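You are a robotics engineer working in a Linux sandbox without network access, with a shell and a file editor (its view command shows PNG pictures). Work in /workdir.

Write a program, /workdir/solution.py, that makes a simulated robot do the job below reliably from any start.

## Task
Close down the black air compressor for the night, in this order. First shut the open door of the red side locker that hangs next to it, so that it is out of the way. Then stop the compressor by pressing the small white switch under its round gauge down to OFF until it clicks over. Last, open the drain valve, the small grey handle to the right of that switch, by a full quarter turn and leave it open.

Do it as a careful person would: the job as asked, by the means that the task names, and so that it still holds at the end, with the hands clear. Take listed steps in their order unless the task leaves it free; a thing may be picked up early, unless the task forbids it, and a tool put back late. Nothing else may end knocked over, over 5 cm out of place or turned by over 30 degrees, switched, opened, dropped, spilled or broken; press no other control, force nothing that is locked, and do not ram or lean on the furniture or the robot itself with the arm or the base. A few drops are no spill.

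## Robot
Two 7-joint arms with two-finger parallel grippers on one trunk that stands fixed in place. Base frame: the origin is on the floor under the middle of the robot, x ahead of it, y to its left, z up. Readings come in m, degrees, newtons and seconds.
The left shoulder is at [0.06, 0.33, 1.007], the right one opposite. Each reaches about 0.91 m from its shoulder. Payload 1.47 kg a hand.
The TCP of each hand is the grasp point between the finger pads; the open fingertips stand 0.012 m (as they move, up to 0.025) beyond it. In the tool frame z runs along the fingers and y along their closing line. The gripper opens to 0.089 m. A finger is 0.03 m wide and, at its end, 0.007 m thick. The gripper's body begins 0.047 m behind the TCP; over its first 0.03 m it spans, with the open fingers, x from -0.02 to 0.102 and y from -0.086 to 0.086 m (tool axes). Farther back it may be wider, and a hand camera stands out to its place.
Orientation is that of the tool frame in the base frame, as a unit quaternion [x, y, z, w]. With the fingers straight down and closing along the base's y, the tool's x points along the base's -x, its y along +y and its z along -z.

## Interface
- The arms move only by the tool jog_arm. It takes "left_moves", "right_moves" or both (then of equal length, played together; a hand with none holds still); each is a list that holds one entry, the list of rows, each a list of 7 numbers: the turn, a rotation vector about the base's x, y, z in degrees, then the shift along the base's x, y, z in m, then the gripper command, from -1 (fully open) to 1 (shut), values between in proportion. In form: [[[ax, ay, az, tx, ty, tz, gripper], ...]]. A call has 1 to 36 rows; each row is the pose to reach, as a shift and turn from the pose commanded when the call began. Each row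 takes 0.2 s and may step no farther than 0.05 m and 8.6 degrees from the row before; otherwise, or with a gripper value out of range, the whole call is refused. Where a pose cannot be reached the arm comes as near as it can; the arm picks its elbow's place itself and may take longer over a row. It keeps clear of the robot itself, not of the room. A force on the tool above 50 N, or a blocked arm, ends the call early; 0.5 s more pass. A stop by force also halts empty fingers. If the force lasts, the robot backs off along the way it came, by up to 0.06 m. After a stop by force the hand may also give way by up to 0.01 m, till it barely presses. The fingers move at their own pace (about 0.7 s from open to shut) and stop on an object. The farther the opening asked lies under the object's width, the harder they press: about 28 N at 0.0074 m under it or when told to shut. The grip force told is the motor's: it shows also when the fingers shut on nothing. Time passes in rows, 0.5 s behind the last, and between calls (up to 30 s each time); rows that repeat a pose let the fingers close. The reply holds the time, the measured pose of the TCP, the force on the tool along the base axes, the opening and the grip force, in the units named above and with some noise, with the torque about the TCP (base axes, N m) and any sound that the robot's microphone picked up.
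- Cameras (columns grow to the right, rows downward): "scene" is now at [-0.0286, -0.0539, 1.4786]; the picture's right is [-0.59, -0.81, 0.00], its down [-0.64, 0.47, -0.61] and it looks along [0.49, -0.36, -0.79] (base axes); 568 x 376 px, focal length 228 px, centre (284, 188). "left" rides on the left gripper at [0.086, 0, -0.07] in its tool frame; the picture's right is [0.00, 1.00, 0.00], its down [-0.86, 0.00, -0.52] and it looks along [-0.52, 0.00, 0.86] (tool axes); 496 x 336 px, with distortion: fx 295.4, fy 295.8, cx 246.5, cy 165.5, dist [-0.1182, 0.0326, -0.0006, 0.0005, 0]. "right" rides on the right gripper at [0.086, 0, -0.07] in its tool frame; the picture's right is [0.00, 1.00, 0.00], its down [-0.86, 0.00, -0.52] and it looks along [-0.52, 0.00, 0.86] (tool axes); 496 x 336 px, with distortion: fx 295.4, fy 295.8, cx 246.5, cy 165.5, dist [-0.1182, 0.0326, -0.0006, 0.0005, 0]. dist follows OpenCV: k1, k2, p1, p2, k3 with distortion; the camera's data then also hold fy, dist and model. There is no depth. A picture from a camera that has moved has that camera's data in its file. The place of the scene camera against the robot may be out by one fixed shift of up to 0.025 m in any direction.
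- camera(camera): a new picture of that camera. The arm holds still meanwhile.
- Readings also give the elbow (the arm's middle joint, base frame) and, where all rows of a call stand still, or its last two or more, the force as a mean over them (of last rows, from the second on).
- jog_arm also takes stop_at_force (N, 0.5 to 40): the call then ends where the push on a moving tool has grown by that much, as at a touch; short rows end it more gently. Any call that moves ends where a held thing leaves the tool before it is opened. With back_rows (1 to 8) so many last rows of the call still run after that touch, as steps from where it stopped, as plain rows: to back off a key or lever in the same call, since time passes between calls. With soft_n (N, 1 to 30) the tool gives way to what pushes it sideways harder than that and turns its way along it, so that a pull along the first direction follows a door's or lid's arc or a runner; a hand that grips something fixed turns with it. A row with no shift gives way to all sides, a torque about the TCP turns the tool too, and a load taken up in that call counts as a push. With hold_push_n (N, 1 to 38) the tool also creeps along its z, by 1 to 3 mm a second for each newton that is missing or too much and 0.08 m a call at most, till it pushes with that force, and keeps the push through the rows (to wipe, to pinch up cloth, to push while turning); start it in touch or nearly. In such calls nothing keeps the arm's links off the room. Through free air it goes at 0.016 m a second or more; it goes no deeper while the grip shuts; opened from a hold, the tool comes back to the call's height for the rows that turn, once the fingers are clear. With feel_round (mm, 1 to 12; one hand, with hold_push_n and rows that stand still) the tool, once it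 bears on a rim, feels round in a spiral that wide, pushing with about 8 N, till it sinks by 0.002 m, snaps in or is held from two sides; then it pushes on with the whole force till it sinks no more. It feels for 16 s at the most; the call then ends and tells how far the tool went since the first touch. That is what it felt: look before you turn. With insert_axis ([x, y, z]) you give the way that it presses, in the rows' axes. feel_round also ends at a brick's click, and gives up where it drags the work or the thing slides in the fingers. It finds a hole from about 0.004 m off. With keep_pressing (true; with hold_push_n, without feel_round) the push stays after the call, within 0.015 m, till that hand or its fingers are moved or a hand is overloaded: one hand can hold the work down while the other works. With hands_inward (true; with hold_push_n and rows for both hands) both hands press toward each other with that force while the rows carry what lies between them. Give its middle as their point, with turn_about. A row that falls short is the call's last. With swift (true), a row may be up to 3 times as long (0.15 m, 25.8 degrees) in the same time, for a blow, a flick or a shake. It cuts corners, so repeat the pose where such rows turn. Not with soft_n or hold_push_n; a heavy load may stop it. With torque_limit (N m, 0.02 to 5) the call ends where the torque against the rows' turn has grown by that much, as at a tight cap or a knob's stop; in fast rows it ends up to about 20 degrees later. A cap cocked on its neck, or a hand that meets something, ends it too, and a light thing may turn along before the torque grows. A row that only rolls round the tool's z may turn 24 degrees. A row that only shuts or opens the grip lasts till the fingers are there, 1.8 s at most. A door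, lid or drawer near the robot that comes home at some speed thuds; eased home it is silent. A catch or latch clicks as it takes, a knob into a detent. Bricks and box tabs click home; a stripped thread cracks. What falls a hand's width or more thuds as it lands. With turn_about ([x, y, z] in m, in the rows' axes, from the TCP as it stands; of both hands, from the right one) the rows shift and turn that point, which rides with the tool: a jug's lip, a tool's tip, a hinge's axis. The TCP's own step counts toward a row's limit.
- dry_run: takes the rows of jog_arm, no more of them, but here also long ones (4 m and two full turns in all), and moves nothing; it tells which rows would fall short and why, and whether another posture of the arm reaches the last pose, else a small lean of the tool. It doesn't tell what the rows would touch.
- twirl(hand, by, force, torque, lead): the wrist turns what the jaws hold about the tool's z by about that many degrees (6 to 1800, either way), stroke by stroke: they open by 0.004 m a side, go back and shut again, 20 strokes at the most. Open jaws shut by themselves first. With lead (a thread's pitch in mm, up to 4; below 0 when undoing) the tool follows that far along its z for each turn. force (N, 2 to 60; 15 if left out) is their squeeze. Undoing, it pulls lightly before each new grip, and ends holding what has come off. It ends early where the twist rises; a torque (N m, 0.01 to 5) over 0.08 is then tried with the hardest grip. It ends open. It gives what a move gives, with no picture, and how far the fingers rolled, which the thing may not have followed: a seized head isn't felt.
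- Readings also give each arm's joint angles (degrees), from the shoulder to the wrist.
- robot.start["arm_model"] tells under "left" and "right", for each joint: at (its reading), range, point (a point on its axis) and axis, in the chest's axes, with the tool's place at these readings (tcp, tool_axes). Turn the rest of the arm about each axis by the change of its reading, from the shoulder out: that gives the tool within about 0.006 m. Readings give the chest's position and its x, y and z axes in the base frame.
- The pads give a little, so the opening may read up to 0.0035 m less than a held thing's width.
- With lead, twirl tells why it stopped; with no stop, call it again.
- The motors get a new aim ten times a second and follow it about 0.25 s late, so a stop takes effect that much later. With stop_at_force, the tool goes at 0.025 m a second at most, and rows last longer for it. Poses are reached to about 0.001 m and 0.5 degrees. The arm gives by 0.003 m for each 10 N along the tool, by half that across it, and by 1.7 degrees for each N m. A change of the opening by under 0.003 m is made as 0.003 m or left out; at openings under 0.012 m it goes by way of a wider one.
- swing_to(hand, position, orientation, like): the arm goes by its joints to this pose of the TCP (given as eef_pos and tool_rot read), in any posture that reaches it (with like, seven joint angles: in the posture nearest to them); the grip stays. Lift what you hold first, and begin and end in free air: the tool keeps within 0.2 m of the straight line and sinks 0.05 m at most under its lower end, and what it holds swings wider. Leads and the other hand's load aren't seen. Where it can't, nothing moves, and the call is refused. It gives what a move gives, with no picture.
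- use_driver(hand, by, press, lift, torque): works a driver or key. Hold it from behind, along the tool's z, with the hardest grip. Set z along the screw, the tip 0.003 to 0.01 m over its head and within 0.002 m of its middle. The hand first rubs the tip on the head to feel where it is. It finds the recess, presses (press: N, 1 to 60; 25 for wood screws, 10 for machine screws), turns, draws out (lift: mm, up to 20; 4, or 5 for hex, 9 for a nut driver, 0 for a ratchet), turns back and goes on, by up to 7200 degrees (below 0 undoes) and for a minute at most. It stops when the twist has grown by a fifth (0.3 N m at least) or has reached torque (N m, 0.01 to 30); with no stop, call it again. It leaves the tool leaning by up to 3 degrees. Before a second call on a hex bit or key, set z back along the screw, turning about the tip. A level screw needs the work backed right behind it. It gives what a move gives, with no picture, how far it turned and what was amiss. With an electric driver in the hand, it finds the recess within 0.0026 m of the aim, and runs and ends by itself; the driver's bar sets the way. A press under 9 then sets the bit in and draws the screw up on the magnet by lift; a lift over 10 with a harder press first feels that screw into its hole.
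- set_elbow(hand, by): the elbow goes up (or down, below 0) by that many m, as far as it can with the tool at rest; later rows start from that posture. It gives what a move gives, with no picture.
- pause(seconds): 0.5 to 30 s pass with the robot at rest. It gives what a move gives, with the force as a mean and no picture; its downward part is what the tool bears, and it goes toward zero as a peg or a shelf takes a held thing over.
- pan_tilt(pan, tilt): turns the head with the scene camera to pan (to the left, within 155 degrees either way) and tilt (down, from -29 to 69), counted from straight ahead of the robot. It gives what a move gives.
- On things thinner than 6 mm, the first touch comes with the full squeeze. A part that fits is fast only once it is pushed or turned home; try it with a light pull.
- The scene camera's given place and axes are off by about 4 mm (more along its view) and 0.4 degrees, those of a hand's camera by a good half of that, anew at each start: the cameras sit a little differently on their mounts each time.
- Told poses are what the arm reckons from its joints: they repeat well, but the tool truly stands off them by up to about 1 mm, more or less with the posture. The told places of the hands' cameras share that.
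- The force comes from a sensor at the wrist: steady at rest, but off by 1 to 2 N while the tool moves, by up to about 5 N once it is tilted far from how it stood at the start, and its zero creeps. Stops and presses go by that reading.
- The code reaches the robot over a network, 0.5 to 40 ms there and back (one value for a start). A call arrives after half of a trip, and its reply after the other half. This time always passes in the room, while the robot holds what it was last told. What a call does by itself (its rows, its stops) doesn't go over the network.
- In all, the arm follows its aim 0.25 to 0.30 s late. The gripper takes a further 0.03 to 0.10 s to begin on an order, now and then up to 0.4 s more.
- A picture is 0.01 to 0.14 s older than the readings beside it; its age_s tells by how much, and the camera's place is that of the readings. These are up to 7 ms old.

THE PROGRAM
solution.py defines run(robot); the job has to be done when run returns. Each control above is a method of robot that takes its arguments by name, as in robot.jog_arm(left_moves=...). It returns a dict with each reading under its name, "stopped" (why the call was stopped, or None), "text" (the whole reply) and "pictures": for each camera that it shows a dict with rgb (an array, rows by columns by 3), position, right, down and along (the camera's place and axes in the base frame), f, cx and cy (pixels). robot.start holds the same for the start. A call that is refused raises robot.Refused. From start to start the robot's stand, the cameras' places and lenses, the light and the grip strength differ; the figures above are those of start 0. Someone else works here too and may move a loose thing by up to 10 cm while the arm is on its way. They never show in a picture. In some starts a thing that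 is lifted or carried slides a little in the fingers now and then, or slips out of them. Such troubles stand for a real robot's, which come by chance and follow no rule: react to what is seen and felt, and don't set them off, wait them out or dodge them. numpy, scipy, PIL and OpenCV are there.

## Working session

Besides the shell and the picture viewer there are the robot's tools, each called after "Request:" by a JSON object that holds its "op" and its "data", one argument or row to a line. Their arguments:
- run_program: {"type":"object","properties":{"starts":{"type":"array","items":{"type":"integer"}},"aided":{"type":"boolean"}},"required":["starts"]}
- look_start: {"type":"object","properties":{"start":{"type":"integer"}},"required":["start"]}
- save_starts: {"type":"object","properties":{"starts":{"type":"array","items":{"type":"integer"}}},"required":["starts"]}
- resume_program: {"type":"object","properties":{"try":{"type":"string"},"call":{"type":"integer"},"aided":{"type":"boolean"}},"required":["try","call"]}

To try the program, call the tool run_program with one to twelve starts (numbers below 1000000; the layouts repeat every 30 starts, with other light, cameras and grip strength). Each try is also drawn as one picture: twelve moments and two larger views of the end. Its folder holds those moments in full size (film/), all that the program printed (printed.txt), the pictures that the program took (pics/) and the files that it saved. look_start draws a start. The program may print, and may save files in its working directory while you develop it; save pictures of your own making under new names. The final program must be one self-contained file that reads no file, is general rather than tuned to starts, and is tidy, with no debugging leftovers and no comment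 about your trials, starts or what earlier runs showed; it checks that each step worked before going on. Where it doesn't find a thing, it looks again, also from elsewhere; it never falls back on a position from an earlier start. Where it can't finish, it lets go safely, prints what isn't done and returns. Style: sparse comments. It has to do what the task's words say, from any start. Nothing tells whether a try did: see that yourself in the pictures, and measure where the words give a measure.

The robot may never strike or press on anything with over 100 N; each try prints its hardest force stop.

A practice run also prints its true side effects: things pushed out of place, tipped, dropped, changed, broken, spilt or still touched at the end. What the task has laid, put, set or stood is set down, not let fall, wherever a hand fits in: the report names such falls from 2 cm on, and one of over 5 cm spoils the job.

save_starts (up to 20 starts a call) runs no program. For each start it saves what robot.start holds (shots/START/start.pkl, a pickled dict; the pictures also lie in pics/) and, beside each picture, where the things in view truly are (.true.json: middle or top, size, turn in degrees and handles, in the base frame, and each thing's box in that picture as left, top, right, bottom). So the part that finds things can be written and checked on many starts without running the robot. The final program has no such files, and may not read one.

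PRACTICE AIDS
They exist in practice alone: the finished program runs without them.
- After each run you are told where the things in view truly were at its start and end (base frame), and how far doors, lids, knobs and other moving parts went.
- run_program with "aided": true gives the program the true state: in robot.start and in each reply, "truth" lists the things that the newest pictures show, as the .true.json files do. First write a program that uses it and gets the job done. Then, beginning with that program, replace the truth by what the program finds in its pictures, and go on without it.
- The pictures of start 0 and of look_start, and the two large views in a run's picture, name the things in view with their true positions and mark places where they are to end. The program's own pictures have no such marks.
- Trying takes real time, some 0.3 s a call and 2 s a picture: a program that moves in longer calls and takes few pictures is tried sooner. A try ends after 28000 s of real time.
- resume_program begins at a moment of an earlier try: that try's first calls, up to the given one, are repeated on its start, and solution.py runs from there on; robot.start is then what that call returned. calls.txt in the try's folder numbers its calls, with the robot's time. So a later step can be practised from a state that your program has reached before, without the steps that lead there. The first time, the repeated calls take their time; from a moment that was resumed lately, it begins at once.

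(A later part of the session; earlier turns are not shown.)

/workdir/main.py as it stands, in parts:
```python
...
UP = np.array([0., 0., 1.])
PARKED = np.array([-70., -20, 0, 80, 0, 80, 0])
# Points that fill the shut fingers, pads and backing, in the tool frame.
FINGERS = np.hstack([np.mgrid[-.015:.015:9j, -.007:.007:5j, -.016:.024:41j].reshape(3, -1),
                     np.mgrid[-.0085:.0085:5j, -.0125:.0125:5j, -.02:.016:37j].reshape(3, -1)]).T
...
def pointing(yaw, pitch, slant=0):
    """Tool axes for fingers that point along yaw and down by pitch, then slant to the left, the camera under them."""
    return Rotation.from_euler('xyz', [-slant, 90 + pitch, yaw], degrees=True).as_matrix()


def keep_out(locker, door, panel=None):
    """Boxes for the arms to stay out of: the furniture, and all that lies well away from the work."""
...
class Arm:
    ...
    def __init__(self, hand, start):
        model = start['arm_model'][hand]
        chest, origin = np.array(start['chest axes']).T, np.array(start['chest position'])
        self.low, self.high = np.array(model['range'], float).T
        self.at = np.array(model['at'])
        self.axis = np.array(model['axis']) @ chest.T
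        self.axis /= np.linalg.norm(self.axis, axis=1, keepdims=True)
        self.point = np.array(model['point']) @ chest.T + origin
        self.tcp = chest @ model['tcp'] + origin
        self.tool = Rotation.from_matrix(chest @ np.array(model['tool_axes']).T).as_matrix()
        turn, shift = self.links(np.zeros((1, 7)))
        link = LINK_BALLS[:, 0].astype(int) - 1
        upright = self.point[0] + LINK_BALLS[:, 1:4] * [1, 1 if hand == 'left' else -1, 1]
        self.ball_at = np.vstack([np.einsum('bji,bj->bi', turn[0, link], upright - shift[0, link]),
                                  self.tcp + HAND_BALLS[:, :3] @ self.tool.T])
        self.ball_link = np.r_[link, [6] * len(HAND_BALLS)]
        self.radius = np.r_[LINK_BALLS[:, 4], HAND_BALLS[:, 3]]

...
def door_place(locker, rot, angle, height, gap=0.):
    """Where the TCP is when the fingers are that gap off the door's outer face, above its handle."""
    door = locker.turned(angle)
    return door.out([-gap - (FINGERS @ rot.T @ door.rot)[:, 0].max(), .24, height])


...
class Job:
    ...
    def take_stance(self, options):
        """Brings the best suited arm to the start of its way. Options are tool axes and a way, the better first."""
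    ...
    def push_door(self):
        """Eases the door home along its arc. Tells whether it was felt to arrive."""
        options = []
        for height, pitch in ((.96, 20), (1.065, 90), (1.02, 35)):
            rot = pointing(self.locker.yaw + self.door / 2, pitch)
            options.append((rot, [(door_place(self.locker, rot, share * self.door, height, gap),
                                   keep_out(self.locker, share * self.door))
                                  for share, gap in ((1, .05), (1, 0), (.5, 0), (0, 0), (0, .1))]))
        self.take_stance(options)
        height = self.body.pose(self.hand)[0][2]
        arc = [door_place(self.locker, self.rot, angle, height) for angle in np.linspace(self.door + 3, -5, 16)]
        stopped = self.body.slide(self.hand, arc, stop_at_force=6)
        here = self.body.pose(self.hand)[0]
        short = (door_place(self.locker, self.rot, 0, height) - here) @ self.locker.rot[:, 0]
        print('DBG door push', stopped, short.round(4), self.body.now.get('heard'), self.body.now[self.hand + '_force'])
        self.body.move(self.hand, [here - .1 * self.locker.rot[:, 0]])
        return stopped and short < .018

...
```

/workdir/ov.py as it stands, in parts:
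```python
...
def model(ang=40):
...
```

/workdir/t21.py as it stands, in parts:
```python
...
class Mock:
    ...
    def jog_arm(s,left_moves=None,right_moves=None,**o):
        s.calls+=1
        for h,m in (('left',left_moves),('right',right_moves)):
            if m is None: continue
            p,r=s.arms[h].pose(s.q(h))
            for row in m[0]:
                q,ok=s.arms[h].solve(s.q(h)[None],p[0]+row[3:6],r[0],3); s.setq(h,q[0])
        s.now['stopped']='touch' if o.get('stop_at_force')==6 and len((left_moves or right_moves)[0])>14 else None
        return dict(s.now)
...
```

```bash
cd /workdir && cp main.py main_v13.py && python - <<'E'
s=open('main.py').read()
s=s.replace("""        self.low, self.high = np.array(model['range'], float).T
""","""        self.low, self.high = np.array(model['range'], float).T
        self.low[1] = max(self.low[1], -MOST_BACKWARD_LEAN)
""")
s=s.replace("""PARKED = np.array([-70., -20, 0, 80, 0, 80, 0])
""","""PARKED = np.array([-70., -20, 0, 80, 0, 80, 0])
MOST_BACKWARD_LEAN = 75
""")
old=s[s.index("        for height, pitch in ((.96, 20), (1.065, 90)"):s.index("        self.take_stance(options)\n        height =")]
new="""        for height, pitch in ((.96, 20), (1.02, 35), (1.035, 50)):
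            rot = pointing(self.locker.yaw + self.door / 2, pitch)
            way = [(door_place(self.locker, rot, share * self.door, height, gap),
                    keep_out(self.locker, share * self.door))
                   for share, gap in ((1, .05), (1, 0), (.5, 0), (0, 0), (0, .1))]
            way.insert(-1, (door_place(self.locker, rot, -3, height), []))
            options.append((rot, way))
"""
s=s.replace(old,new)
open('main.py','w').write(s)
t=open('t21.py').read()
t=t.replace("for row in m[0]:","for row in m[0][:-2 if o.get('stop_at_force')==6 and len(m[0])>14 else None]:")
open('t21.py','w').write(t)
E
export OMP_NUM_THREADS=1 OPENBLAS_NUM_THREADS=1
(timeout 550 python t21.py 1.3 5 3 6 15 63 66 93 > o1.txt 2>&1 &
timeout 550 python t21.py 1.3 4 0 9 12 60 1 2 13 > o2.txt 2>&1; wait); cat o1.txt o2.txt | cut -c1-220
```

```text
3 45 0 OK 66 J2min -56.0 2s |  left [-15 -56 24 164 141 -51 87]  left [ -22 -45  -3 125  -2 100 -136]  left [  1  44  35 131 -106  85 -17]
3 45 1 OK 69 J2min -59.0 2s |  left [-22 -52 38 159 150 -53 91]  left [ -33 -46  4 125  3 100 -139]  left [  5  45  32 128 -103  84 -17]
3 45 2 OK 66 J2min -54.0 2s |  left [-13 -54 26 164 141 -53 92]  left [ -21 -45  -4 125  -3 100 -135]  left [  3  42  33 131 -104  82 -18]
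3 45 3 OK 67 J2min -59.0 2s |  left [-10 -52 27 164 141 -57 97]  left [ -21 -46  -4 126  -3 101 -134]  left [  9  42  27 128 -101  79 -18]
3 45 4 OK 68 J2min -58.0 2s |  left [-14 -58 18 166 137 -50 85]  left [ -27 -45  -4 125  -3 100 -142]  left [ -10  48  44 133 -112  91 -19]
6 45 0 OK 66 J2min -57.0 2s |  left [-15 -57 23 165 140 -52 88]  left [ -23 -46  -5 125  -3 101 -136]  left [ 10  42  26 128 -101  79 -17]
6 45 1 OK 65 J2min -63.0 2s |  left [-26 -63 21 164 148 -45 69]  left [ -33 -46  1 126  1 101 -144]  left [ -1  45  36 131 -108  85 -18]
6 45 2 OK 66 J2min -54.0 2s |  left [-15 -52 30 163 143 -54 94]  left [ -21 -46  -4 125  -3 100 -134]  left [  9  42  28 128 -101  80 -18]
6 45 3 OK 67 J2min -61.0 2s |  left [ -5 -54 23 165 138 -58 97]  left [ -22 -47  -3 126  -2 101 -134]  left [  3  44  33 130 -104  83 -17]
6 45 4 OK 67 J2min -54.0 2s |  left [-27 -53 32 160 147 -46 84]  left [ -30 -42  -0 124  -0  99 -140]  left [ 13  40  23 130 -100  77 -16]
15 45 0 OK 65 J2min -55.0 2s |  left [-17 -55 27 163 143 -50 88]  left [ -22 -45  -3 125  -2 100 -135]  left [  9  41  26 129 -102  79 -17]
15 45 1 OK 65 J2min -62.0 2s |  left [-36 -62 28 161 157 -41 63]  left [ -34 -44  2 125  2  99 -143]  left [ -1  45  34 130 -109  84 -18]
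15 45 2 OK 66 J2min -54.0 2s |  left [-13 -54 20 165 136 -50 90]  left [ -20 -44  -6 124  -4  99 -137]  left [ -10  47  43 135 -112  90 -18]
15 45 3 OK 66 J2min -59.0 2s |  left [-24 -59 25 163 146 -46 77]  left [ -37 -45  4 125  3 100 -144]  left [ -3  43  36 132 -108  85 -18]
15 45 4 OK 68 J2min -58.0 2s |  left [-27 -57 32 161 150 -49 82]  left [ -38 -45  4 125  3 100 -144]  left [ 14 41 23 127 -98 77 -17]
63 45 0 OK 67 J2min -54.0 2s |  left [-20 -54 32 162 147 -51 88]  left [ -22 -46  -2 125  -2 100 -134]  left [  9  43  26 127 -102  79 -18]
63 45 1 OK 67 J2min -66.0 2s |  left [-38 -64 30 161 160 -42 61]  left [ -38 -45  4 125  3 100 -145]  left [ 12  41  24 128 -101  77 -18]
63 45 2 OK 66 J2min -54.0 2s |  left [-14 -53 27 163 141 -53 92]  left [ -21 -45  -4 125  -3 100 -135]  left [  3  43  32 129 -105  82 -19]
63 45 3 OK 66 J2min -52.0 2s |  left [ -8 -45  8 150 145 -60 79]  left [  5 -47 -16 124 -12 102 -143]  left [  9  42  27 128 -101  79 -17]
63 45 4 OK 69 J2min -56.0 2s |  left [-28 -56 28 162 147 -44 79]  left [ -30 -43  0 124  0  99 -139]  left [ 13  39  23 131 -100  77 -16]
66 45 0 OK 66 J2min -55.0 2s |  left [-17 -55 26 164 142 -51 89]  left [ -23 -46  -3 125  -2 100 -134]  left [ 10 42 27 127 -99 80 -18]
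66 45 1 OK 65 J2min -63.0 2s |  left [-34 -63 26 162 154 -42 64]  left [ -34 -45  1 125  1 100 -144]  left [ 10  41  27 130 -101  79 -17]
66 45 2 OK 66 J2min -54.0 2s |  left [-15 -53 27 163 141 -52 92]  left [ -21 -45  -4 125  -3 100 -134]  left [  9  43  28 128 -101  81 -17]
66 45 3 OK 66 J2min -58.0 2s |  left [-26 -58 28 162 149 -45 77]  left [ -36 -44  4 125  3 100 -145]  left [ -2  45  36 130 -109  85 -19]
66 45 4 OK 70 J2min -61.0 2s |  left [ -9 -52 27 164 141 -57 96]  left [ -1 -49 -13 125 -10 102 -147]  left [ 13  40  22 130 -101  76 -16]
93 45 0 OK 65 J2min -55.0 2s |  left [-19 -55 30 163 145 -52 88]  left [ -23 -46  -4 125  -3 100 -136]  left [ 10  42  27 128 -101  80 -18]
93 45 1 OK 64 J2min -62.0 2s |  left [-34 -62 26 162 155 -42 64]  left [ -32 -44  -0 125  -0 100 -144]  left [ -0  44  36 132 -106  86 -17]
93 45 2 OK 64 J2min -57.0 2s |  left [ -8 -57 14 167 131 -53 90]  left [ -21 -45  -6 125  -4 100 -136]  left [  3  43  33 131 -105  83 -17]
93 45 3 OK 65 J2min -58.0 2s |  left [ -8 -52 24 164 138 -56 97]  left [ -21 -45  -5 125  -4 100 -135]  left [  3  44  32 129 -105  83 -18]
93 45 4 OK 68 J2min -58.0 2s |  left [-27 -57 34 160 153 -48 80]  left [ -29 -45  1 125  1 100 -140]  left [ 13  40  23 130 -102  76 -16]
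0 -45 0 OK 63 J2min -50.0 2s |  left [ 39  27  25 106 -117  44 -53]  right [  9 -16  1 105  0  91 -126]  right [ 15 38  0 146 -78 71 -13]
0 -45 1 OK 64 J2min -50.0 2s |  left [ 41  26  19 105 -120  38 -51]  right [ -8 -16  16 105  4  91 -128]  right [ -3 41 16 143 -84 81 -12]
0 -45 2 OK 64 J2min -50.0 2s |  left [ 26  31  35 104 -125  41 -55]  right [ 11 -15  -1 104  -0  91 -124]  right [ 16 39 -0 142 -76 71 -16]
0 -45 3 OK 55 J2min -50.0 2s |  right [-34 -30 59 152 -96 28 -38]  right [-87 39 125 101 -32 101 -98]  right [-20 46 30 144 -90 93 -10]
9 -45 0 OK 64 J2min -33.0 2s |  left [ 46  25  13 105 -120  36 -49]  right [  8 -18  2 107  1  91 -125]  right [ 7 39 10 145 -78 76 -12]
9 -45 1 OK 65 J2min -33.0 2s |  left [ 11  45  65 108 -128  66 -66]  right [ -8 -16  14 105  4  91 -129]  right [ -3 40 16 144 -83 81 -12]
9 -45 2 OK 63 J2min -33.0 2s |  left [ 51  25  10 106 -114  40 -51]  right [ 11 -16  0 105  0  91 -125]  right [ 16 38 -2 146 -80 69 -13]
9 -45 3 OK 63 J2min -33.0 2s |  left [ 41  27  23 105 -115  45 -54]  right [  7 -16  2 105  1  91 -127]  right [ 12 39  3 144 -80 72 -13]
12 -45 0 OK 63 J2min -30.0 2s |  left [ 37  28  28 106 -116  46 -54]  right [  9 -17  1 106  0  91 -126]  right [ 15 38 -0 145 -80 70 -14]
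12 -45 1 OK 64 J2min -30.0 2s |  left [ 42  26  20 105 -117  42 -52]  right [  8 -18  1 107  0  91 -126]  right [ 12 38  2 146 -81 72 -12]
12 -45 2 OK 63 J2min -30.0 2s |  left [ 51  25  11 105 -114  40 -51]  right [ 11 -16  -0 105  -0  91 -125]  right [ 16 38 -1 144 -79 70 -14]
12 -45 3 OK 65 J2min -30.0 2s |  left [ 43  26  18 105 -117  40 -52]  right [  7 -14  3 103  1  91 -125]  right [ 9 38  5 146 -80 74 -12]
60 -45 0 OK 64 J2min -44.0 2s |  left [ 61  25  -2 105 -115  34 -47]  right [  8 -16  2 105  1  91 -123]  right [ 14 39 -1 142 -77 71 -16]
60 -45 1 OK 54 J2min -46.0 2s |  right [-34 -33 61 153 -91 26 -40]  right [-88 36 125 102 -30 100 -97]  right [-28 51 38 143 -92 100 -12]
60 -45 2 OK 64 J2min -44.0 2s |  left [ 70  27 -13 102 -112  30 -47]  right [ 11 -16  -1 105  -0  91 -125]  right [ 17 39 -0 145 -77 70 -13]
60 -45 3 OK 65 J2min -44.0 2s |  left [ 42  25  20 107 -117  41 -51]  right [  6 -16  4 105  1  91 -125]  right [ 6 39  7 145 -82 75 -12]
1 0 0 OK 66 J2min -34.0 2s |  left [ 60 -1 -9 139 -88 65 -45]  left [ 49  8 -20  79  3  93 -124]  right [ 59  41 -26 133 -120  47  -8]
1 0 1 OK 64 J2min -34.0 2s |  left [ 58 -3 -13 142 -95 60 -44]  left [ 47  9 -20  78  3  93 -129]  right [ 40  37  -4 133 -116  60 -17]
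1 0 2 OK 65 J2min -34.0 2s |  left [ 47 -2  1 140 -92 62 -45]  left [ 35  9  -3  78  1  94 -122]  right [ 50  38 -15 133 -118  54 -14]
1 0 3 OK 68 J2min -34.0 2s |  left [ 53 -6 -10 145 -98 57 -44]  left [ 48  6 -20  81  2  93 -128]  right [ 35  37  1 131 -115  62 -21]
2 0 0 OK 64 J2min -46.0 1s |  left [ 42  3  -5 135 -100  53 -45]  left [ -12  30  63  62 -27 102 -139]  right [ 28  40  2 125 -122  59 -24]
2 0 1 OK 63 J2min -46.0 1s |  left [ 61  4 -22 134 -97 54 -45]  left [ -11  32  66  61 -30 103 -133]  right [ 46  43 -18 124 -123  48 -14]
2 0 2 OK 64 J2min -46.0 2s |  left [ 42  3 -2 135 -99 55 -45]  left [ -11  31  65  62 -28 102 -136]  right [ 29  41  1 123 -122  58 -24]
2 0 3 OK 65 J2min -46.0 2s |  left [ 51  4 -8 134 -94 59 -46]  left [ -15  31  69  64 -29 102 -135]  right [ 17  41  12 124 -126  63 -27]
13 0 0 OK 65 J2min -20.0 2s |  left [ 55 -5 -12 144 -97 58 -44]  left [ 41  8 -13  79  2  93 -127]  right [ 35  37  -1 132 -120  60 -19]
13 0 1 OK 65 J2min -20.0 2s |  left [ 58 -1 -10 140 -91 62 -45]  left [ 46  10 -18  77  3  94 -124]  right [ 56  38 -22 134 -120  50 -10]
13 0 2 OK 65 J2min -20.0 2s |  left [ 45 -4 -2 143 -97 58 -44]  left [ 34  7  -6  79  1  93 -127]  right [ 51  41 -18 130 -117  51 -13]
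13 0 3 OK 68 J2min -20.0 2s |  left [ 51 -6 -5 145 -94 61 -44]  left [ 40  5 -12  83  1  93 -126]  right [ 77  48 -42 132 -112  36  -5]
```

```bash
cd /workdir && cp main.py solution.py
```

```text
(no output)
```

Request:
{"op": "run_program", "data": {
  "starts": [33,36,45,105,18,16]
}}

```text
start 33: the program ran to its end; ended at 109 s after 75 calls; force stops 0; side effects: none; picture: runs/017_start33/film.png
truly, at the start (base frame, m): side locker door middle [0.319, 0.562, 0.7], turned to 40.0 degrees (shut 0.0, open 100.0); compressor switch middle [0.596, 0.377, 0.653], turned to 25.0 degrees (shut -25.0, open 25.0); drain valve middle [0.649, 0.317, 0.65], turned to -0.0 degrees (shut 0.0, open 90.0); top tool chest drawer middle [0.08, 1.142, 0.975], slid to 0.0 (shut 0.0, open 0.302); second tool chest drawer middle [0.08, 1.141, 0.919], slid to 0.0 (shut 0.0, open 0.302)
truly, at the end (base frame, m): side locker door middle [0.369, 0.655, 0.7], turned to -0.0 degrees (shut 0.0, open 100.0); compressor switch middle [0.596, 0.377, 0.637], turned to -24.9 degrees (shut -25.0, open 25.0); drain valve middle [0.656, 0.31, 0.66], turned to 90.0 degrees (shut 0.0, open 90.0); pressure needle middle [0.606, 0.379, 0.795], turned to -64.2 degrees (shut -135.0, open 135.0)
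truly, parts that move: side locker door turns from 0 (shut) to 100 (open) degrees: 40 at the start, -0 to 40 on the way, -0 at the end; compressor switch turns from -25 (shut) to 25 (open) degrees: 25 at the start, -24.9 to 25 on the way, -24.9 at the end; drain valve turns from 0 (shut) to 90 (open) degrees: -0 at the start, -0 to 90 on the way, 90 at the end; top tool chest drawer slides from 0 (shut) to 302 (open) mm: 0 at the start, 0 to 0 on the way, 0 at the end; second tool chest drawer slides from 0 (shut) to 302 (open) mm: 0 at the start, 0 to 0 on the way, 0 at the end; vice handle turns from 0 (shut) to 7200 (open) degrees: 1800 at the start, 1800 to 1800 on the way, 1800 at the end; vice jaw slides from 0 (shut) to 80 (open) mm: 20 at the start, 20 to 20 on the way, 20 at the end; pressure needle turns from -135 (shut) to 135 (open) degrees: 94.4 at the start, -64.2 to 108.4 on the way, -64.2 at the end
DBG locker [0.4783 0.5366 0.    ] 45.95 39.7 0.846
DBG stance left [-28. -57.  33. 161. 151. -47.  80.] [None, None, 30, None, 30, None]
DBG travel right [  35.   14.    9.   78.   -2.   88. -136.] [[-70.0, -20.0, 0.0, 80.0, 0.0, 80.0, 0.0]] 3.5
DBG hop right [ -7.   1.   5.  79.  -1.  85. -82.] [  5.   1.  -6.  79.  -1.  84. -82.] 0.017
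DBG hop right [-18.  -3.   5.  79.  -1.  84. -68.] [ -1.  -3. -11.  79.  -2.  84. -67.] 0.025
DBG travel left [-85. -11.  -4.  93.  -1.  98.  92.] [[-61.0, -26.0, -7.0, 111.0, 47.0, 68.0, 79.0], [-30.0, -39.0, 18.0, 125.0, 89.0, 15.0, 83.0], [-28.0, -57.0, 33.0, 161.0, 151.0, -47.0, 80.0]] 15.8
DBG door push True -0.0031 click [-0.5, -0.1, 0.3]
DBG stance left [  -2.  -46.  -13.  125.   -9.  101. -147.] [51, None, 51, None, 43, None]
DBG travel left [-39. -47.   8. 160. 127. -28.  74.] [[-16.0, -51.0, 5.0, 164.0, 99.0, -2.0, 16.0], [-21.0, -45.0, 1.0, 146.0, 62.0, 30.0, -36.0], [-7.0, -52.0, 2.0, 135.0, 36.0, 65.0, -84.0], [-2.0, -46.0, -13.0, 125.0, -9.0, 101.0, -147.0]] 41.8
DBG door 0.2578510663509054 0.9354668753819259
DBG spots [([-0.017, -0.196, 0.646], 0.75), ([0.11, -0.112, 0.645], 0.07), ([-0.01, -0.202, 0.643], 0.72)]
DBG stance left [   7.   43.   29.  128. -102.   81.  -18.] [63, None, 48, None, 52, None, 8, None, None, None]
DBG travel left [  -2.  -47.  -12.  125.   -9.  101. -146.] [[6.0, -1.0, 8.0, 136.0, -54.0, 96.0, -89.0], [7.0, 43.0, 29.0, 128.0, -102.0, 81.0, -18.0]] 58.7
DBG controls [0.6092 0.3846 0.6486] 24.5 0.2 0.82
DBG switch 0.02 False click [0.3, -0.3, -0.3]
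DBG controls [0.6102 0.3852 0.6478] -21.3 -0.7 0.93
DBG arc [-2.8  0.8 -3.8]
DBG end [-0.0022 -0.0001 -0.0028] [-2.4 -1.5 -0.2] True
DBG controls [0.61   0.3849 0.6489] -23.5 89.6 0.92
The door is shut, the switch is OFF and the drain valve is open.

start 36: the program ran to its end; ended at 118 s after 76 calls; force stops 0; side effects: none; picture: runs/017_start36/film.png
truly, at the start (base frame, m): side locker door middle [0.319, 0.562, 0.7], turned to 40.0 degrees (shut 0.0, open 100.0); compressor switch middle [0.596, 0.377, 0.653], turned to 25.0 degrees (shut -25.0, open 25.0); drain valve middle [0.649, 0.317, 0.65], turned to -0.0 degrees (shut 0.0, open 90.0); top tool chest drawer middle [0.081, 1.142, 0.975], slid to 0.0 (shut 0.0, open 0.302); second tool chest drawer middle [0.08, 1.141, 0.919], slid to 0.0 (shut 0.0, open 0.302); third tool chest drawer middle [0.077, 1.138, 0.857], slid to 0.0 (shut 0.0, open 0.302); pressure needle middle [0.605, 0.38, 0.789], turned to -95.7 degrees (shut -135.0, open 135.0); fourth tool chest drawer middle [0.075, 1.136, 0.785], slid to 0.0 (shut 0.0, open 0.302)
truly, at the end (base frame, m): side locker door middle [0.369, 0.655, 0.7], turned to -0.0 degrees (shut 0.0, open 100.0); compressor switch middle [0.596, 0.377, 0.637], turned to -24.9 degrees (shut -25.0, open 25.0); drain valve middle [0.656, 0.31, 0.66], turned to 90.0 degrees (shut 0.0, open 90.0); pressure needle middle [0.606, 0.38, 0.793], turned to -73.5 degrees (shut -135.0, open 135.0)
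truly, parts that move: side locker door turns from 0 (shut) to 100 (open) degrees: 40 at the start, -0 to 40 on the way, -0 at the end; compressor switch turns from -25 (shut) to 25 (open) degrees: 25 at the start, -24.9 to 25 on the way, -24.9 at the end; drain valve turns from 0 (shut) to 90 (open) degrees: -0 at the start, -0 to 90 on the way, 90 at the end; top tool chest drawer slides from 0 (shut) to 302 (open) mm: 0 at the start, 0 to 0 on the way, 0 at the end; second tool chest drawer slides from 0 (shut) to 302 (open) mm: 0 at the start, 0 to 0 on the way, 0 at the end; third tool chest drawer slides from 0 (shut) to 302 (open) mm: 0 at the start, 0 to 0 on the way, 0 at the end; pressure needle turns from -135 (shut) to 135 (open) degrees: -95.7 at the start, -95.7 to 108.4 on the way, -73.5 at the end; fourth tool chest drawer slides from 0 (shut) to 302 (open) mm: 0 at the start, 0 to 0 on the way, 0 at the end
DBG locker [0.4704 0.5354 0.    ] 45.59 39.0 0.88
DBG stance left [-23. -58.  29. 162. 148. -49.  82.] [None, None, 31, None, 29, None]
DBG travel right [  38.   17.    6.   69.   -2.   94. -136.] [[-70.0, -20.0, 0.0, 80.0, 0.0, 80.0, 0.0]] 3.3
DBG hop right [ -5.   2.   4.  74.  -1.  88. -82.] [  8.   2. -10.  74.  -0.  88. -82.] 0.019
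DBG hop right [-16.  -2.   3.  75.  -1.  87. -68.] [  2.  -2. -15.  75.  -2.  87. -68.] 0.028
DBG travel left [-87. -15.  -1. 113.  -0.  82.  92.] [[-97.0, -25.0, -2.0, 125.0, 36.0, 66.0, 88.0], [-39.0, -37.0, 9.0, 137.0, 78.0, 15.0, 84.0], [-10.0, -48.0, 29.0, 157.0, 116.0, -31.0, 84.0], [-23.0, -58.0, 29.0, 162.0, 148.0, -49.0, 82.0]] 16.4
DBG door push True -0.0082 click [-0.6, -1.0, 0.1]
DBG stance left [  -2.  -48.  -13.  125.  -10.  102. -147.] [50, None, 50, None, 44, None]
DBG travel left [-36. -48.   3. 161. 123. -29.  74.] [[-14.0, -52.0, 2.0, 165.0, 97.0, -3.0, 17.0], [-19.0, -46.0, -1.0, 147.0, 60.0, 30.0, -36.0], [-6.0, -54.0, -0.0, 136.0, 35.0, 65.0, -84.0], [-2.0, -48.0, -13.0, 125.0, -10.0, 102.0, -147.0]] 44.0
DBG door -0.24357730182523232 0.9312924403574208
DBG spots [([-0.011, -0.199, 0.645], 0.75), ([0.082, -0.094, 0.645], 0.08), ([-0.01, -0.204, 0.643], 0.73)]
DBG stance left [   7.   42.   29.  129. -102.   81.  -17.] [63, None, 47, None, 52, None, 6, None, None, None]
DBG travel left [  -2.  -48.  -13.  125.  -10.  102. -147.] [[6.0, -2.0, 7.0, 137.0, -54.0, 97.0, -89.0], [7.0, 42.0, 29.0, 129.0, -102.0, 81.0, -17.0]] 61.5
DBG controls [0.6026 0.3841 0.643 ] 24.6 0.3 0.78
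DBG switch 0.02 False click [0.1, -0.1, 0.1]
DBG controls [0.605  0.3854 0.6418] -20.8 0.3 0.95
DBG arc [-1.2 -1.7 -5.5]
DBG end [-0.0011 -0.0004  0.0046] [ 1.1 -3.8 -5. ] False
DBG controls [0.6036 0.3849 0.6431] -24.1 90.9 0.91
The door is shut, the switch is OFF and the drain valve is open.

start 45: the program ran to its end; ended at 111 s after 73 calls; force stops 0; side effects: none; picture: runs/017_start45/film.png
truly, at the start (base frame, m): side locker door middle [0.319, 0.562, 0.7], turned to 40.0 degrees (shut 0.0, open 100.0); compressor switch middle [0.596, 0.377, 0.653], turned to 25.0 degrees (shut -25.0, open 25.0); drain valve middle [0.649, 0.317, 0.65], turned to -0.0 degrees (shut 0.0, open 90.0); top tool chest drawer middle [0.081, 1.142, 0.975], slid to 0.0 (shut 0.0, open 0.302); pressure needle middle [0.605, 0.38, 0.789], turned to -97.1 degrees (shut -135.0, open 135.0); second tool chest drawer middle [0.08, 1.141, 0.919], slid to 0.0 (shut 0.0, open 0.302); third tool chest drawer middle [0.077, 1.138, 0.857], slid to 0.0 (shut 0.0, open 0.302)
truly, at the end (base frame, m): side locker door middle [0.369, 0.655, 0.7], turned to -0.0 degrees (shut 0.0, open 100.0); compressor switch middle [0.596, 0.377, 0.637], turned to -25.0 degrees (shut -25.0, open 25.0); drain valve middle [0.656, 0.31, 0.66], turned to 90.0 degrees (shut 0.0, open 90.0); pressure needle middle [0.606, 0.379, 0.795], turned to -62.8 degrees (shut -135.0, open 135.0)
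truly, parts that move: side locker door turns from 0 (shut) to 100 (open) degrees: 40 at the start, -0 to 40 on the way, -0 at the end; compressor switch turns from -25 (shut) to 25 (open) degrees: 25 at the start, -25 to 25 on the way, -25 at the end; drain valve turns from 0 (shut) to 90 (open) degrees: -0 at the start, -0 to 90 on the way, 90 at the end; top tool chest drawer slides from 0 (shut) to 302 (open) mm: 0 at the start, 0 to 0 on the way, 0 at the end; pressure needle turns from -135 (shut) to 135 (open) degrees: -97.1 at the start, -97.1 to 108.4 on the way, -62.8 at the end; second tool chest drawer slides from 0 (shut) to 302 (open) mm: 0 at the start, 0 to 0 on the way, 0 at the end; third tool chest drawer slides from 0 (shut) to 302 (open) mm: 0 at the start, 0 to 0 on the way, 0 at the end
DBG locker [0.4752 0.5382 0.    ] 45.67 39.5 0.845
DBG stance left [-25. -57.  31. 162. 149. -48.  81.] [None, None, 31, None, 29, None]
DBG travel right [  40.   21.    6.   61.   -2.   98. -134.] [[-70.0, -20.0, 0.0, 80.0, 0.0, 80.0, 0.0]] 3.5
DBG hop right [-21.  -2.   3.  72.  -1.  88. -60.] [ -6.  -2. -12.  72.  -1.  88. -59.] 0.022
DBG travel left [-86. -13.  -2. 100.  -0.  93.  92.] [[-62.0, -27.0, -6.0, 116.0, 47.0, 64.0, 79.0], [-29.0, -40.0, 18.0, 129.0, 88.0, 13.0, 84.0], [-25.0, -57.0, 31.0, 162.0, 149.0, -48.0, 81.0]] 15.5
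DBG door push True -0.003 click [-1.0, -1.1, 0.2]
DBG stance left [ -29.  -45.    1.  125.    1.  100. -138.] [50, None, 51, None, 44, None]
DBG travel left [-37. -48.   5. 161. 125. -28.  73.] [[-22.0, -51.0, 7.0, 165.0, 101.0, -3.0, 19.0], [-32.0, -45.0, 6.0, 147.0, 66.0, 29.0, -32.0], [-25.0, -51.0, 10.0, 135.0, 42.0, 64.0, -78.0], [-29.0, -45.0, 1.0, 125.0, 1.0, 100.0, -138.0]] 40.6
DBG door 0.48334877219335975 0.923000072316607
DBG spots [([-0.015, -0.2, 0.645], 0.74), ([0.062, -0.046, 0.645], 0.1), ([-0.017, -0.198, 0.643], 0.71)]
DBG stance left [   7.   43.   29.  128. -102.   81.  -18.] [63, None, 46, None, 51, None, 10, None, None, None]
DBG travel left [ -25.  -45.   -1.  125.   -1.  100. -136.] [[-4.0, -0.0, 12.0, 137.0, -50.0, 96.0, -84.0], [7.0, 43.0, 29.0, 128.0, -102.0, 81.0, -18.0]] 57.2
DBG controls [0.6087 0.3893 0.6441] 24.5 -1.1 0.83
DBG switch 0.02 True click [-0.5, -0.5, 0.4]
DBG controls [0.6089 0.3894 0.6426] -20.1 0.1 0.96
DBG arc [-2.4 -1.3 -5.4]
DBG end [-0.0018 -0.0008  0.0013] [-2.8 -0.7 -0.2] True
DBG controls [0.609  0.389  0.6432] -20.9 89.3 0.96
The door is shut, the switch is OFF and the drain valve is open.

start 105: the program ran to its end; ended at 3 s after 1 calls; force stops 1, the hardest at 50 N; side effects: locker door is still touched; picture: runs/017_start105/film.png
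truly, at the start (base frame, m): side locker door middle [0.319, 0.562, 0.7], turned to 40.0 degrees (shut 0.0, open 100.0); compressor switch middle [0.596, 0.377, 0.653], turned to 25.0 degrees (shut -25.0, open 25.0); drain valve middle [0.649, 0.317, 0.65], turned to -0.0 degrees (shut 0.0, open 90.0); pressure needle middle [0.606, 0.38, 0.787], turned to -107.2 degrees (shut -135.0, open 135.0)
truly, at the end (base frame, m): side locker door middle [0.318, 0.55, 0.7], turned to 44.6 degrees (shut 0.0, open 100.0); compressor switch middle [0.596, 0.377, 0.653], turned to 25.0 degrees (shut -25.0, open 25.0); drain valve middle [0.649, 0.317, 0.65], turned to -0.0 degrees (shut 0.0, open 90.0); pressure needle middle [0.605, 0.38, 0.789], turned to -98.0 degrees (shut -135.0, open 135.0)
truly, parts that move: side locker door turns from 0 (shut) to 100 (open) degrees: 40 at the start, 40 to 44.6 on the way, 44.6 at the end; compressor switch turns from -25 (shut) to 25 (open) degrees: 25 at the start, 25 to 25 on the way, 25 at the end; drain valve turns from 0 (shut) to 90 (open) degrees: -0 at the start, -0 to -0 on the way, -0 at the end; pressure needle turns from -135 (shut) to 135 (open) degrees: -107.2 at the start, -107.2 to -98 on the way, -98 at the end
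Not done: shut the locker door, switch the compressor off, open the drain valve (the hands could not be lifted).

start 18: the program ran to its end; ended at 109 s after 72 calls; force stops 0; side effects: none; picture: runs/017_start18/film.png
truly, at the start (base frame, m): side locker door middle [0.562, -0.319, 0.7], turned to 40.0 degrees (shut 0.0, open 100.0); compressor switch middle [0.377, -0.596, 0.653], turned to 25.0 degrees (shut -25.0, open 25.0); pressure needle middle [0.38, -0.606, 0.787], turned to -107.3 degrees (shut -135.0, open 135.0)
truly, at the end (base frame, m): side locker door middle [0.655, -0.369, 0.7], turned to -0.0 degrees (shut 0.0, open 100.0); compressor switch middle [0.377, -0.596, 0.637], turned to -24.9 degrees (shut -25.0, open 25.0); drain valve middle [0.31, -0.656, 0.66], turned to 90.0 degrees (shut 0.0, open 90.0); pressure needle middle [0.38, -0.606, 0.793], turned to -73.4 degrees (shut -135.0, open 135.0)
truly, parts that move: side locker door turns from 0 (shut) to 100 (open) degrees: 40 at the start, -0 to 40 on the way, -0 at the end; compressor switch turns from -25 (shut) to 25 (open) degrees: 25 at the start, -24.9 to 25 on the way, -24.9 at the end; pressure needle turns from -135 (shut) to 135 (open) degrees: -107.3 at the start, -107.3 to 98.9 on the way, -73.4 at the end; top tool chest drawer slides from 0 (shut) to 302 (open) mm: 0 at the start, 0 to 0 on the way, 0 at the end; second tool chest drawer slides from 0 (shut) to 302 (open) mm: 0 at the start, 0 to 0 on the way, 0 at the end; third tool chest drawer slides from 0 (shut) to 302 (open) mm: 0 at the start, 0 to 0 on the way, 0 at the end; drain valve turns from 0 (shut) to 90 (open) degrees: -0 at the start, -0 to 90 on the way, 90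 at the end
DBG locker [ 0.5417 -0.4703  0.    ] -44.58 39.3 0.903
DBG stance left [  45.   26.   16.  105. -117.   39.  -51.] [62, 49, None, 50, None, 35]
DBG travel right [-73. -17.  41.  97.  12.  96. 149.] [[-70.0, -20.0, 0.0, 80.0, 0.0, 80.0, 0.0]] 3.3
DBG travel left [  42.   14.   12.   64.   -3.  102. -127.] [[47.0, -1.0, 14.0, 78.0, -46.0, 76.0, -94.0], [52.0, 3.0, 17.0, 90.0, -76.0, 48.0, -75.0], [45.0, 26.0, 16.0, 105.0, -117.0, 39.0, -51.0]] 14.2
DBG door push True -0.0028 click [-1.8, 1.4, 0.7]
DBG stance right [  10.  -16.    1.  105.    0.   91. -125.] [None, 68, None, 60, None, 60]
DBG travel left [  38.   39.   10.   84. -120.   25.  -56.] [[-70.0, -20.0, 0.0, 80.0, 0.0, 80.0, 0.0]] 36.7
DBG hop left [-34.  -0.   3.  81. -40.  62. -19.] [-20.  -0. -10.  82. -40.  62. -18.] 0.02
DBG travel right [-69. -20.  -1.  80.  -0.  80.   0.] [[10.0, -16.0, 1.0, 105.0, 0.0, 91.0, -125.0]] 47.4
DBG door 0.5165988978815187 0.9342949270358302
DBG spots [([-0.012, -0.216, 0.645], 0.68), ([-0.1, -0.058, 0.645], 0.29), ([-0.014, -0.21, 0.643], 0.72)]
DBG stance right [ 10.  39.   4. 145. -81.  73. -12.] [None, None, None, None, None, None, None, 35, None, 29]
DBG travel right [   8.  -16.    2.  105.    1.   91. -126.] [[10.0, 39.0, 4.0, 145.0, -81.0, 73.0, -12.0]] 56.7
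DBG controls [ 0.3839 -0.6034  0.645 ] 23.1 1.1 0.89
DBG switch 0.02 False click [-0.3, -0.1, 0.1]
DBG controls [ 0.3835 -0.602   0.6431] -21.0 -1.0 0.97
DBG arc [ 1.4  1.7 -3.4]
DBG end [-0.0008 -0.0008  0.0045] [-2.8  0.1 -8.1] False
DBG controls [ 0.3833 -0.6014  0.6441] -23.1 90.6 0.95
The door is shut, the switch is OFF and the drain valve is open.

start 16: the program ran to its end; ended at 116 s after 72 calls; force stops 0; side effects: none; picture: runs/017_start16/film.png
truly, at the start (base frame, m): side locker door middle [0.623, 0.121, 0.7], turned to 40.0 degrees (shut 0.0, open 100.0); compressor switch middle [0.688, -0.205, 0.653], turned to 25.0 degrees (shut -25.0, open 25.0); drain valve middle [0.683, -0.285, 0.65], turned to -0.0 degrees (shut 0.0, open 90.0); pressure needle middle [0.697, -0.21, 0.787], turned to -106.6 degrees (shut -135.0, open 135.0)
truly, at the end (base frame, m): side locker door middle [0.724, 0.152, 0.7], turned to -0.0 degrees (shut 0.0, open 100.0); compressor switch middle [0.688, -0.205, 0.637], turned to -25.0 degrees (shut -25.0, open 25.0); drain valve middle [0.683, -0.295, 0.66], turned to 90.0 degrees (shut 0.0, open 90.0); pressure needle middle [0.697, -0.211, 0.794], turned to -68.2 degrees (shut -135.0, open 135.0)
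truly, parts that move: side locker door turns from 0 (shut) to 100 (open) degrees: 40 at the start, -0 to 40 on the way, -0 at the end; compressor switch turns from -25 (shut) to 25 (open) degrees: 25 at the start, -25 to 25 on the way, -25 at the end; drain valve turns from 0 (shut) to 90 (open) degrees: -0 at the start, -0 to 90 on the way, 90 at the end; pressure needle turns from -135 (shut) to 135 (open) degrees: -106.6 at the start, -106.6 to 108.4 on the way, -68.2 at the end
DBG locker [0.7132 0.0025 0.    ] -0.06 39.5 0.932
DBG stance left [ 47.  -5.  -2. 144. -96.  58. -44.] [62, 60, 55, 55, 44, None]
DBG travel right [  76.  -33.  -54.  110.  -26.   91. -154.] [[-70.0, -20.0, 0.0, 80.0, 0.0, 80.0, 0.0]] 3.2
DBG travel left [  40.   -7.  -11.   99.   -1.   88. -150.] [[49.0, 1.0, -1.0, 130.0, -43.0, 76.0, -82.0], [47.0, -5.0, -2.0, 144.0, -96.0, 58.0, -44.0]] 15.5
DBG door push True -0.0029 click [-0.2, -0.3, -0.5]
DBG stance left [  31.    6.   -1.   81.    0.   93. -125.] [60, 63, 61, 48, 51, 56]
DBG travel left [  34.   -2.  -14.  139. -117.   42.  -40.] [[34.0, 4.0, -6.0, 115.0, -66.0, 64.0, -88.0], [31.0, 6.0, -1.0, 81.0, 0.0, 93.0, -125.0]] 36.8
DBG door -0.5752703067781421 0.9126186805409484
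DBG spots [([-0.006, -0.206, 0.645], 0.7), ([-0.011, -0.212, 0.645], 0.63), ([-0.008, -0.211, 0.645], 0.69)]
DBG stance right [  32.   38.    2.  132. -120.   62.  -20.] [None, 42, None, 56, None, 32, None, 36, None, 33]
DBG travel left [  34.    6.   -4.   81.    0.   93. -125.] [[-70.0, -20.0, 0.0, 80.0, 0.0, 80.0, 0.0]] 46.5
DBG hop left [ 11.   0.  -3.  81.   0.  90. -97.] [ 22.   1. -14.  80.   0.  90. -97.] 0.017
DBG hop left [ -1.  -3.  -3.  81.   0.  88. -84.] [ 16.  -3. -19.  81.  -0.  88. -83.] 0.025
DBG travel right [-69. -20.  -1.  80.  -0.  80.   0.] [[32.0, 38.0, 2.0, 132.0, -120.0, 62.0, -20.0]] 60.3
DBG controls [ 0.7014 -0.205   0.6453] 23.3 0.9 0.92
DBG switch 0.02 False click [0.0, -0.2, 0.5]
DBG controls [ 0.7007 -0.2056  0.644 ] -20.5 -0.3 0.98
DBG arc [-1.8  2.  -4.2]
DBG end [-0.0018 -0.0021  0.0023] [-2.8 -1.3 -9.5] False
DBG controls [ 0.6992 -0.2048  0.645 ] -22.5 90.0 0.94
The door is shut, the switch is OFF and the drain valve is open.
```

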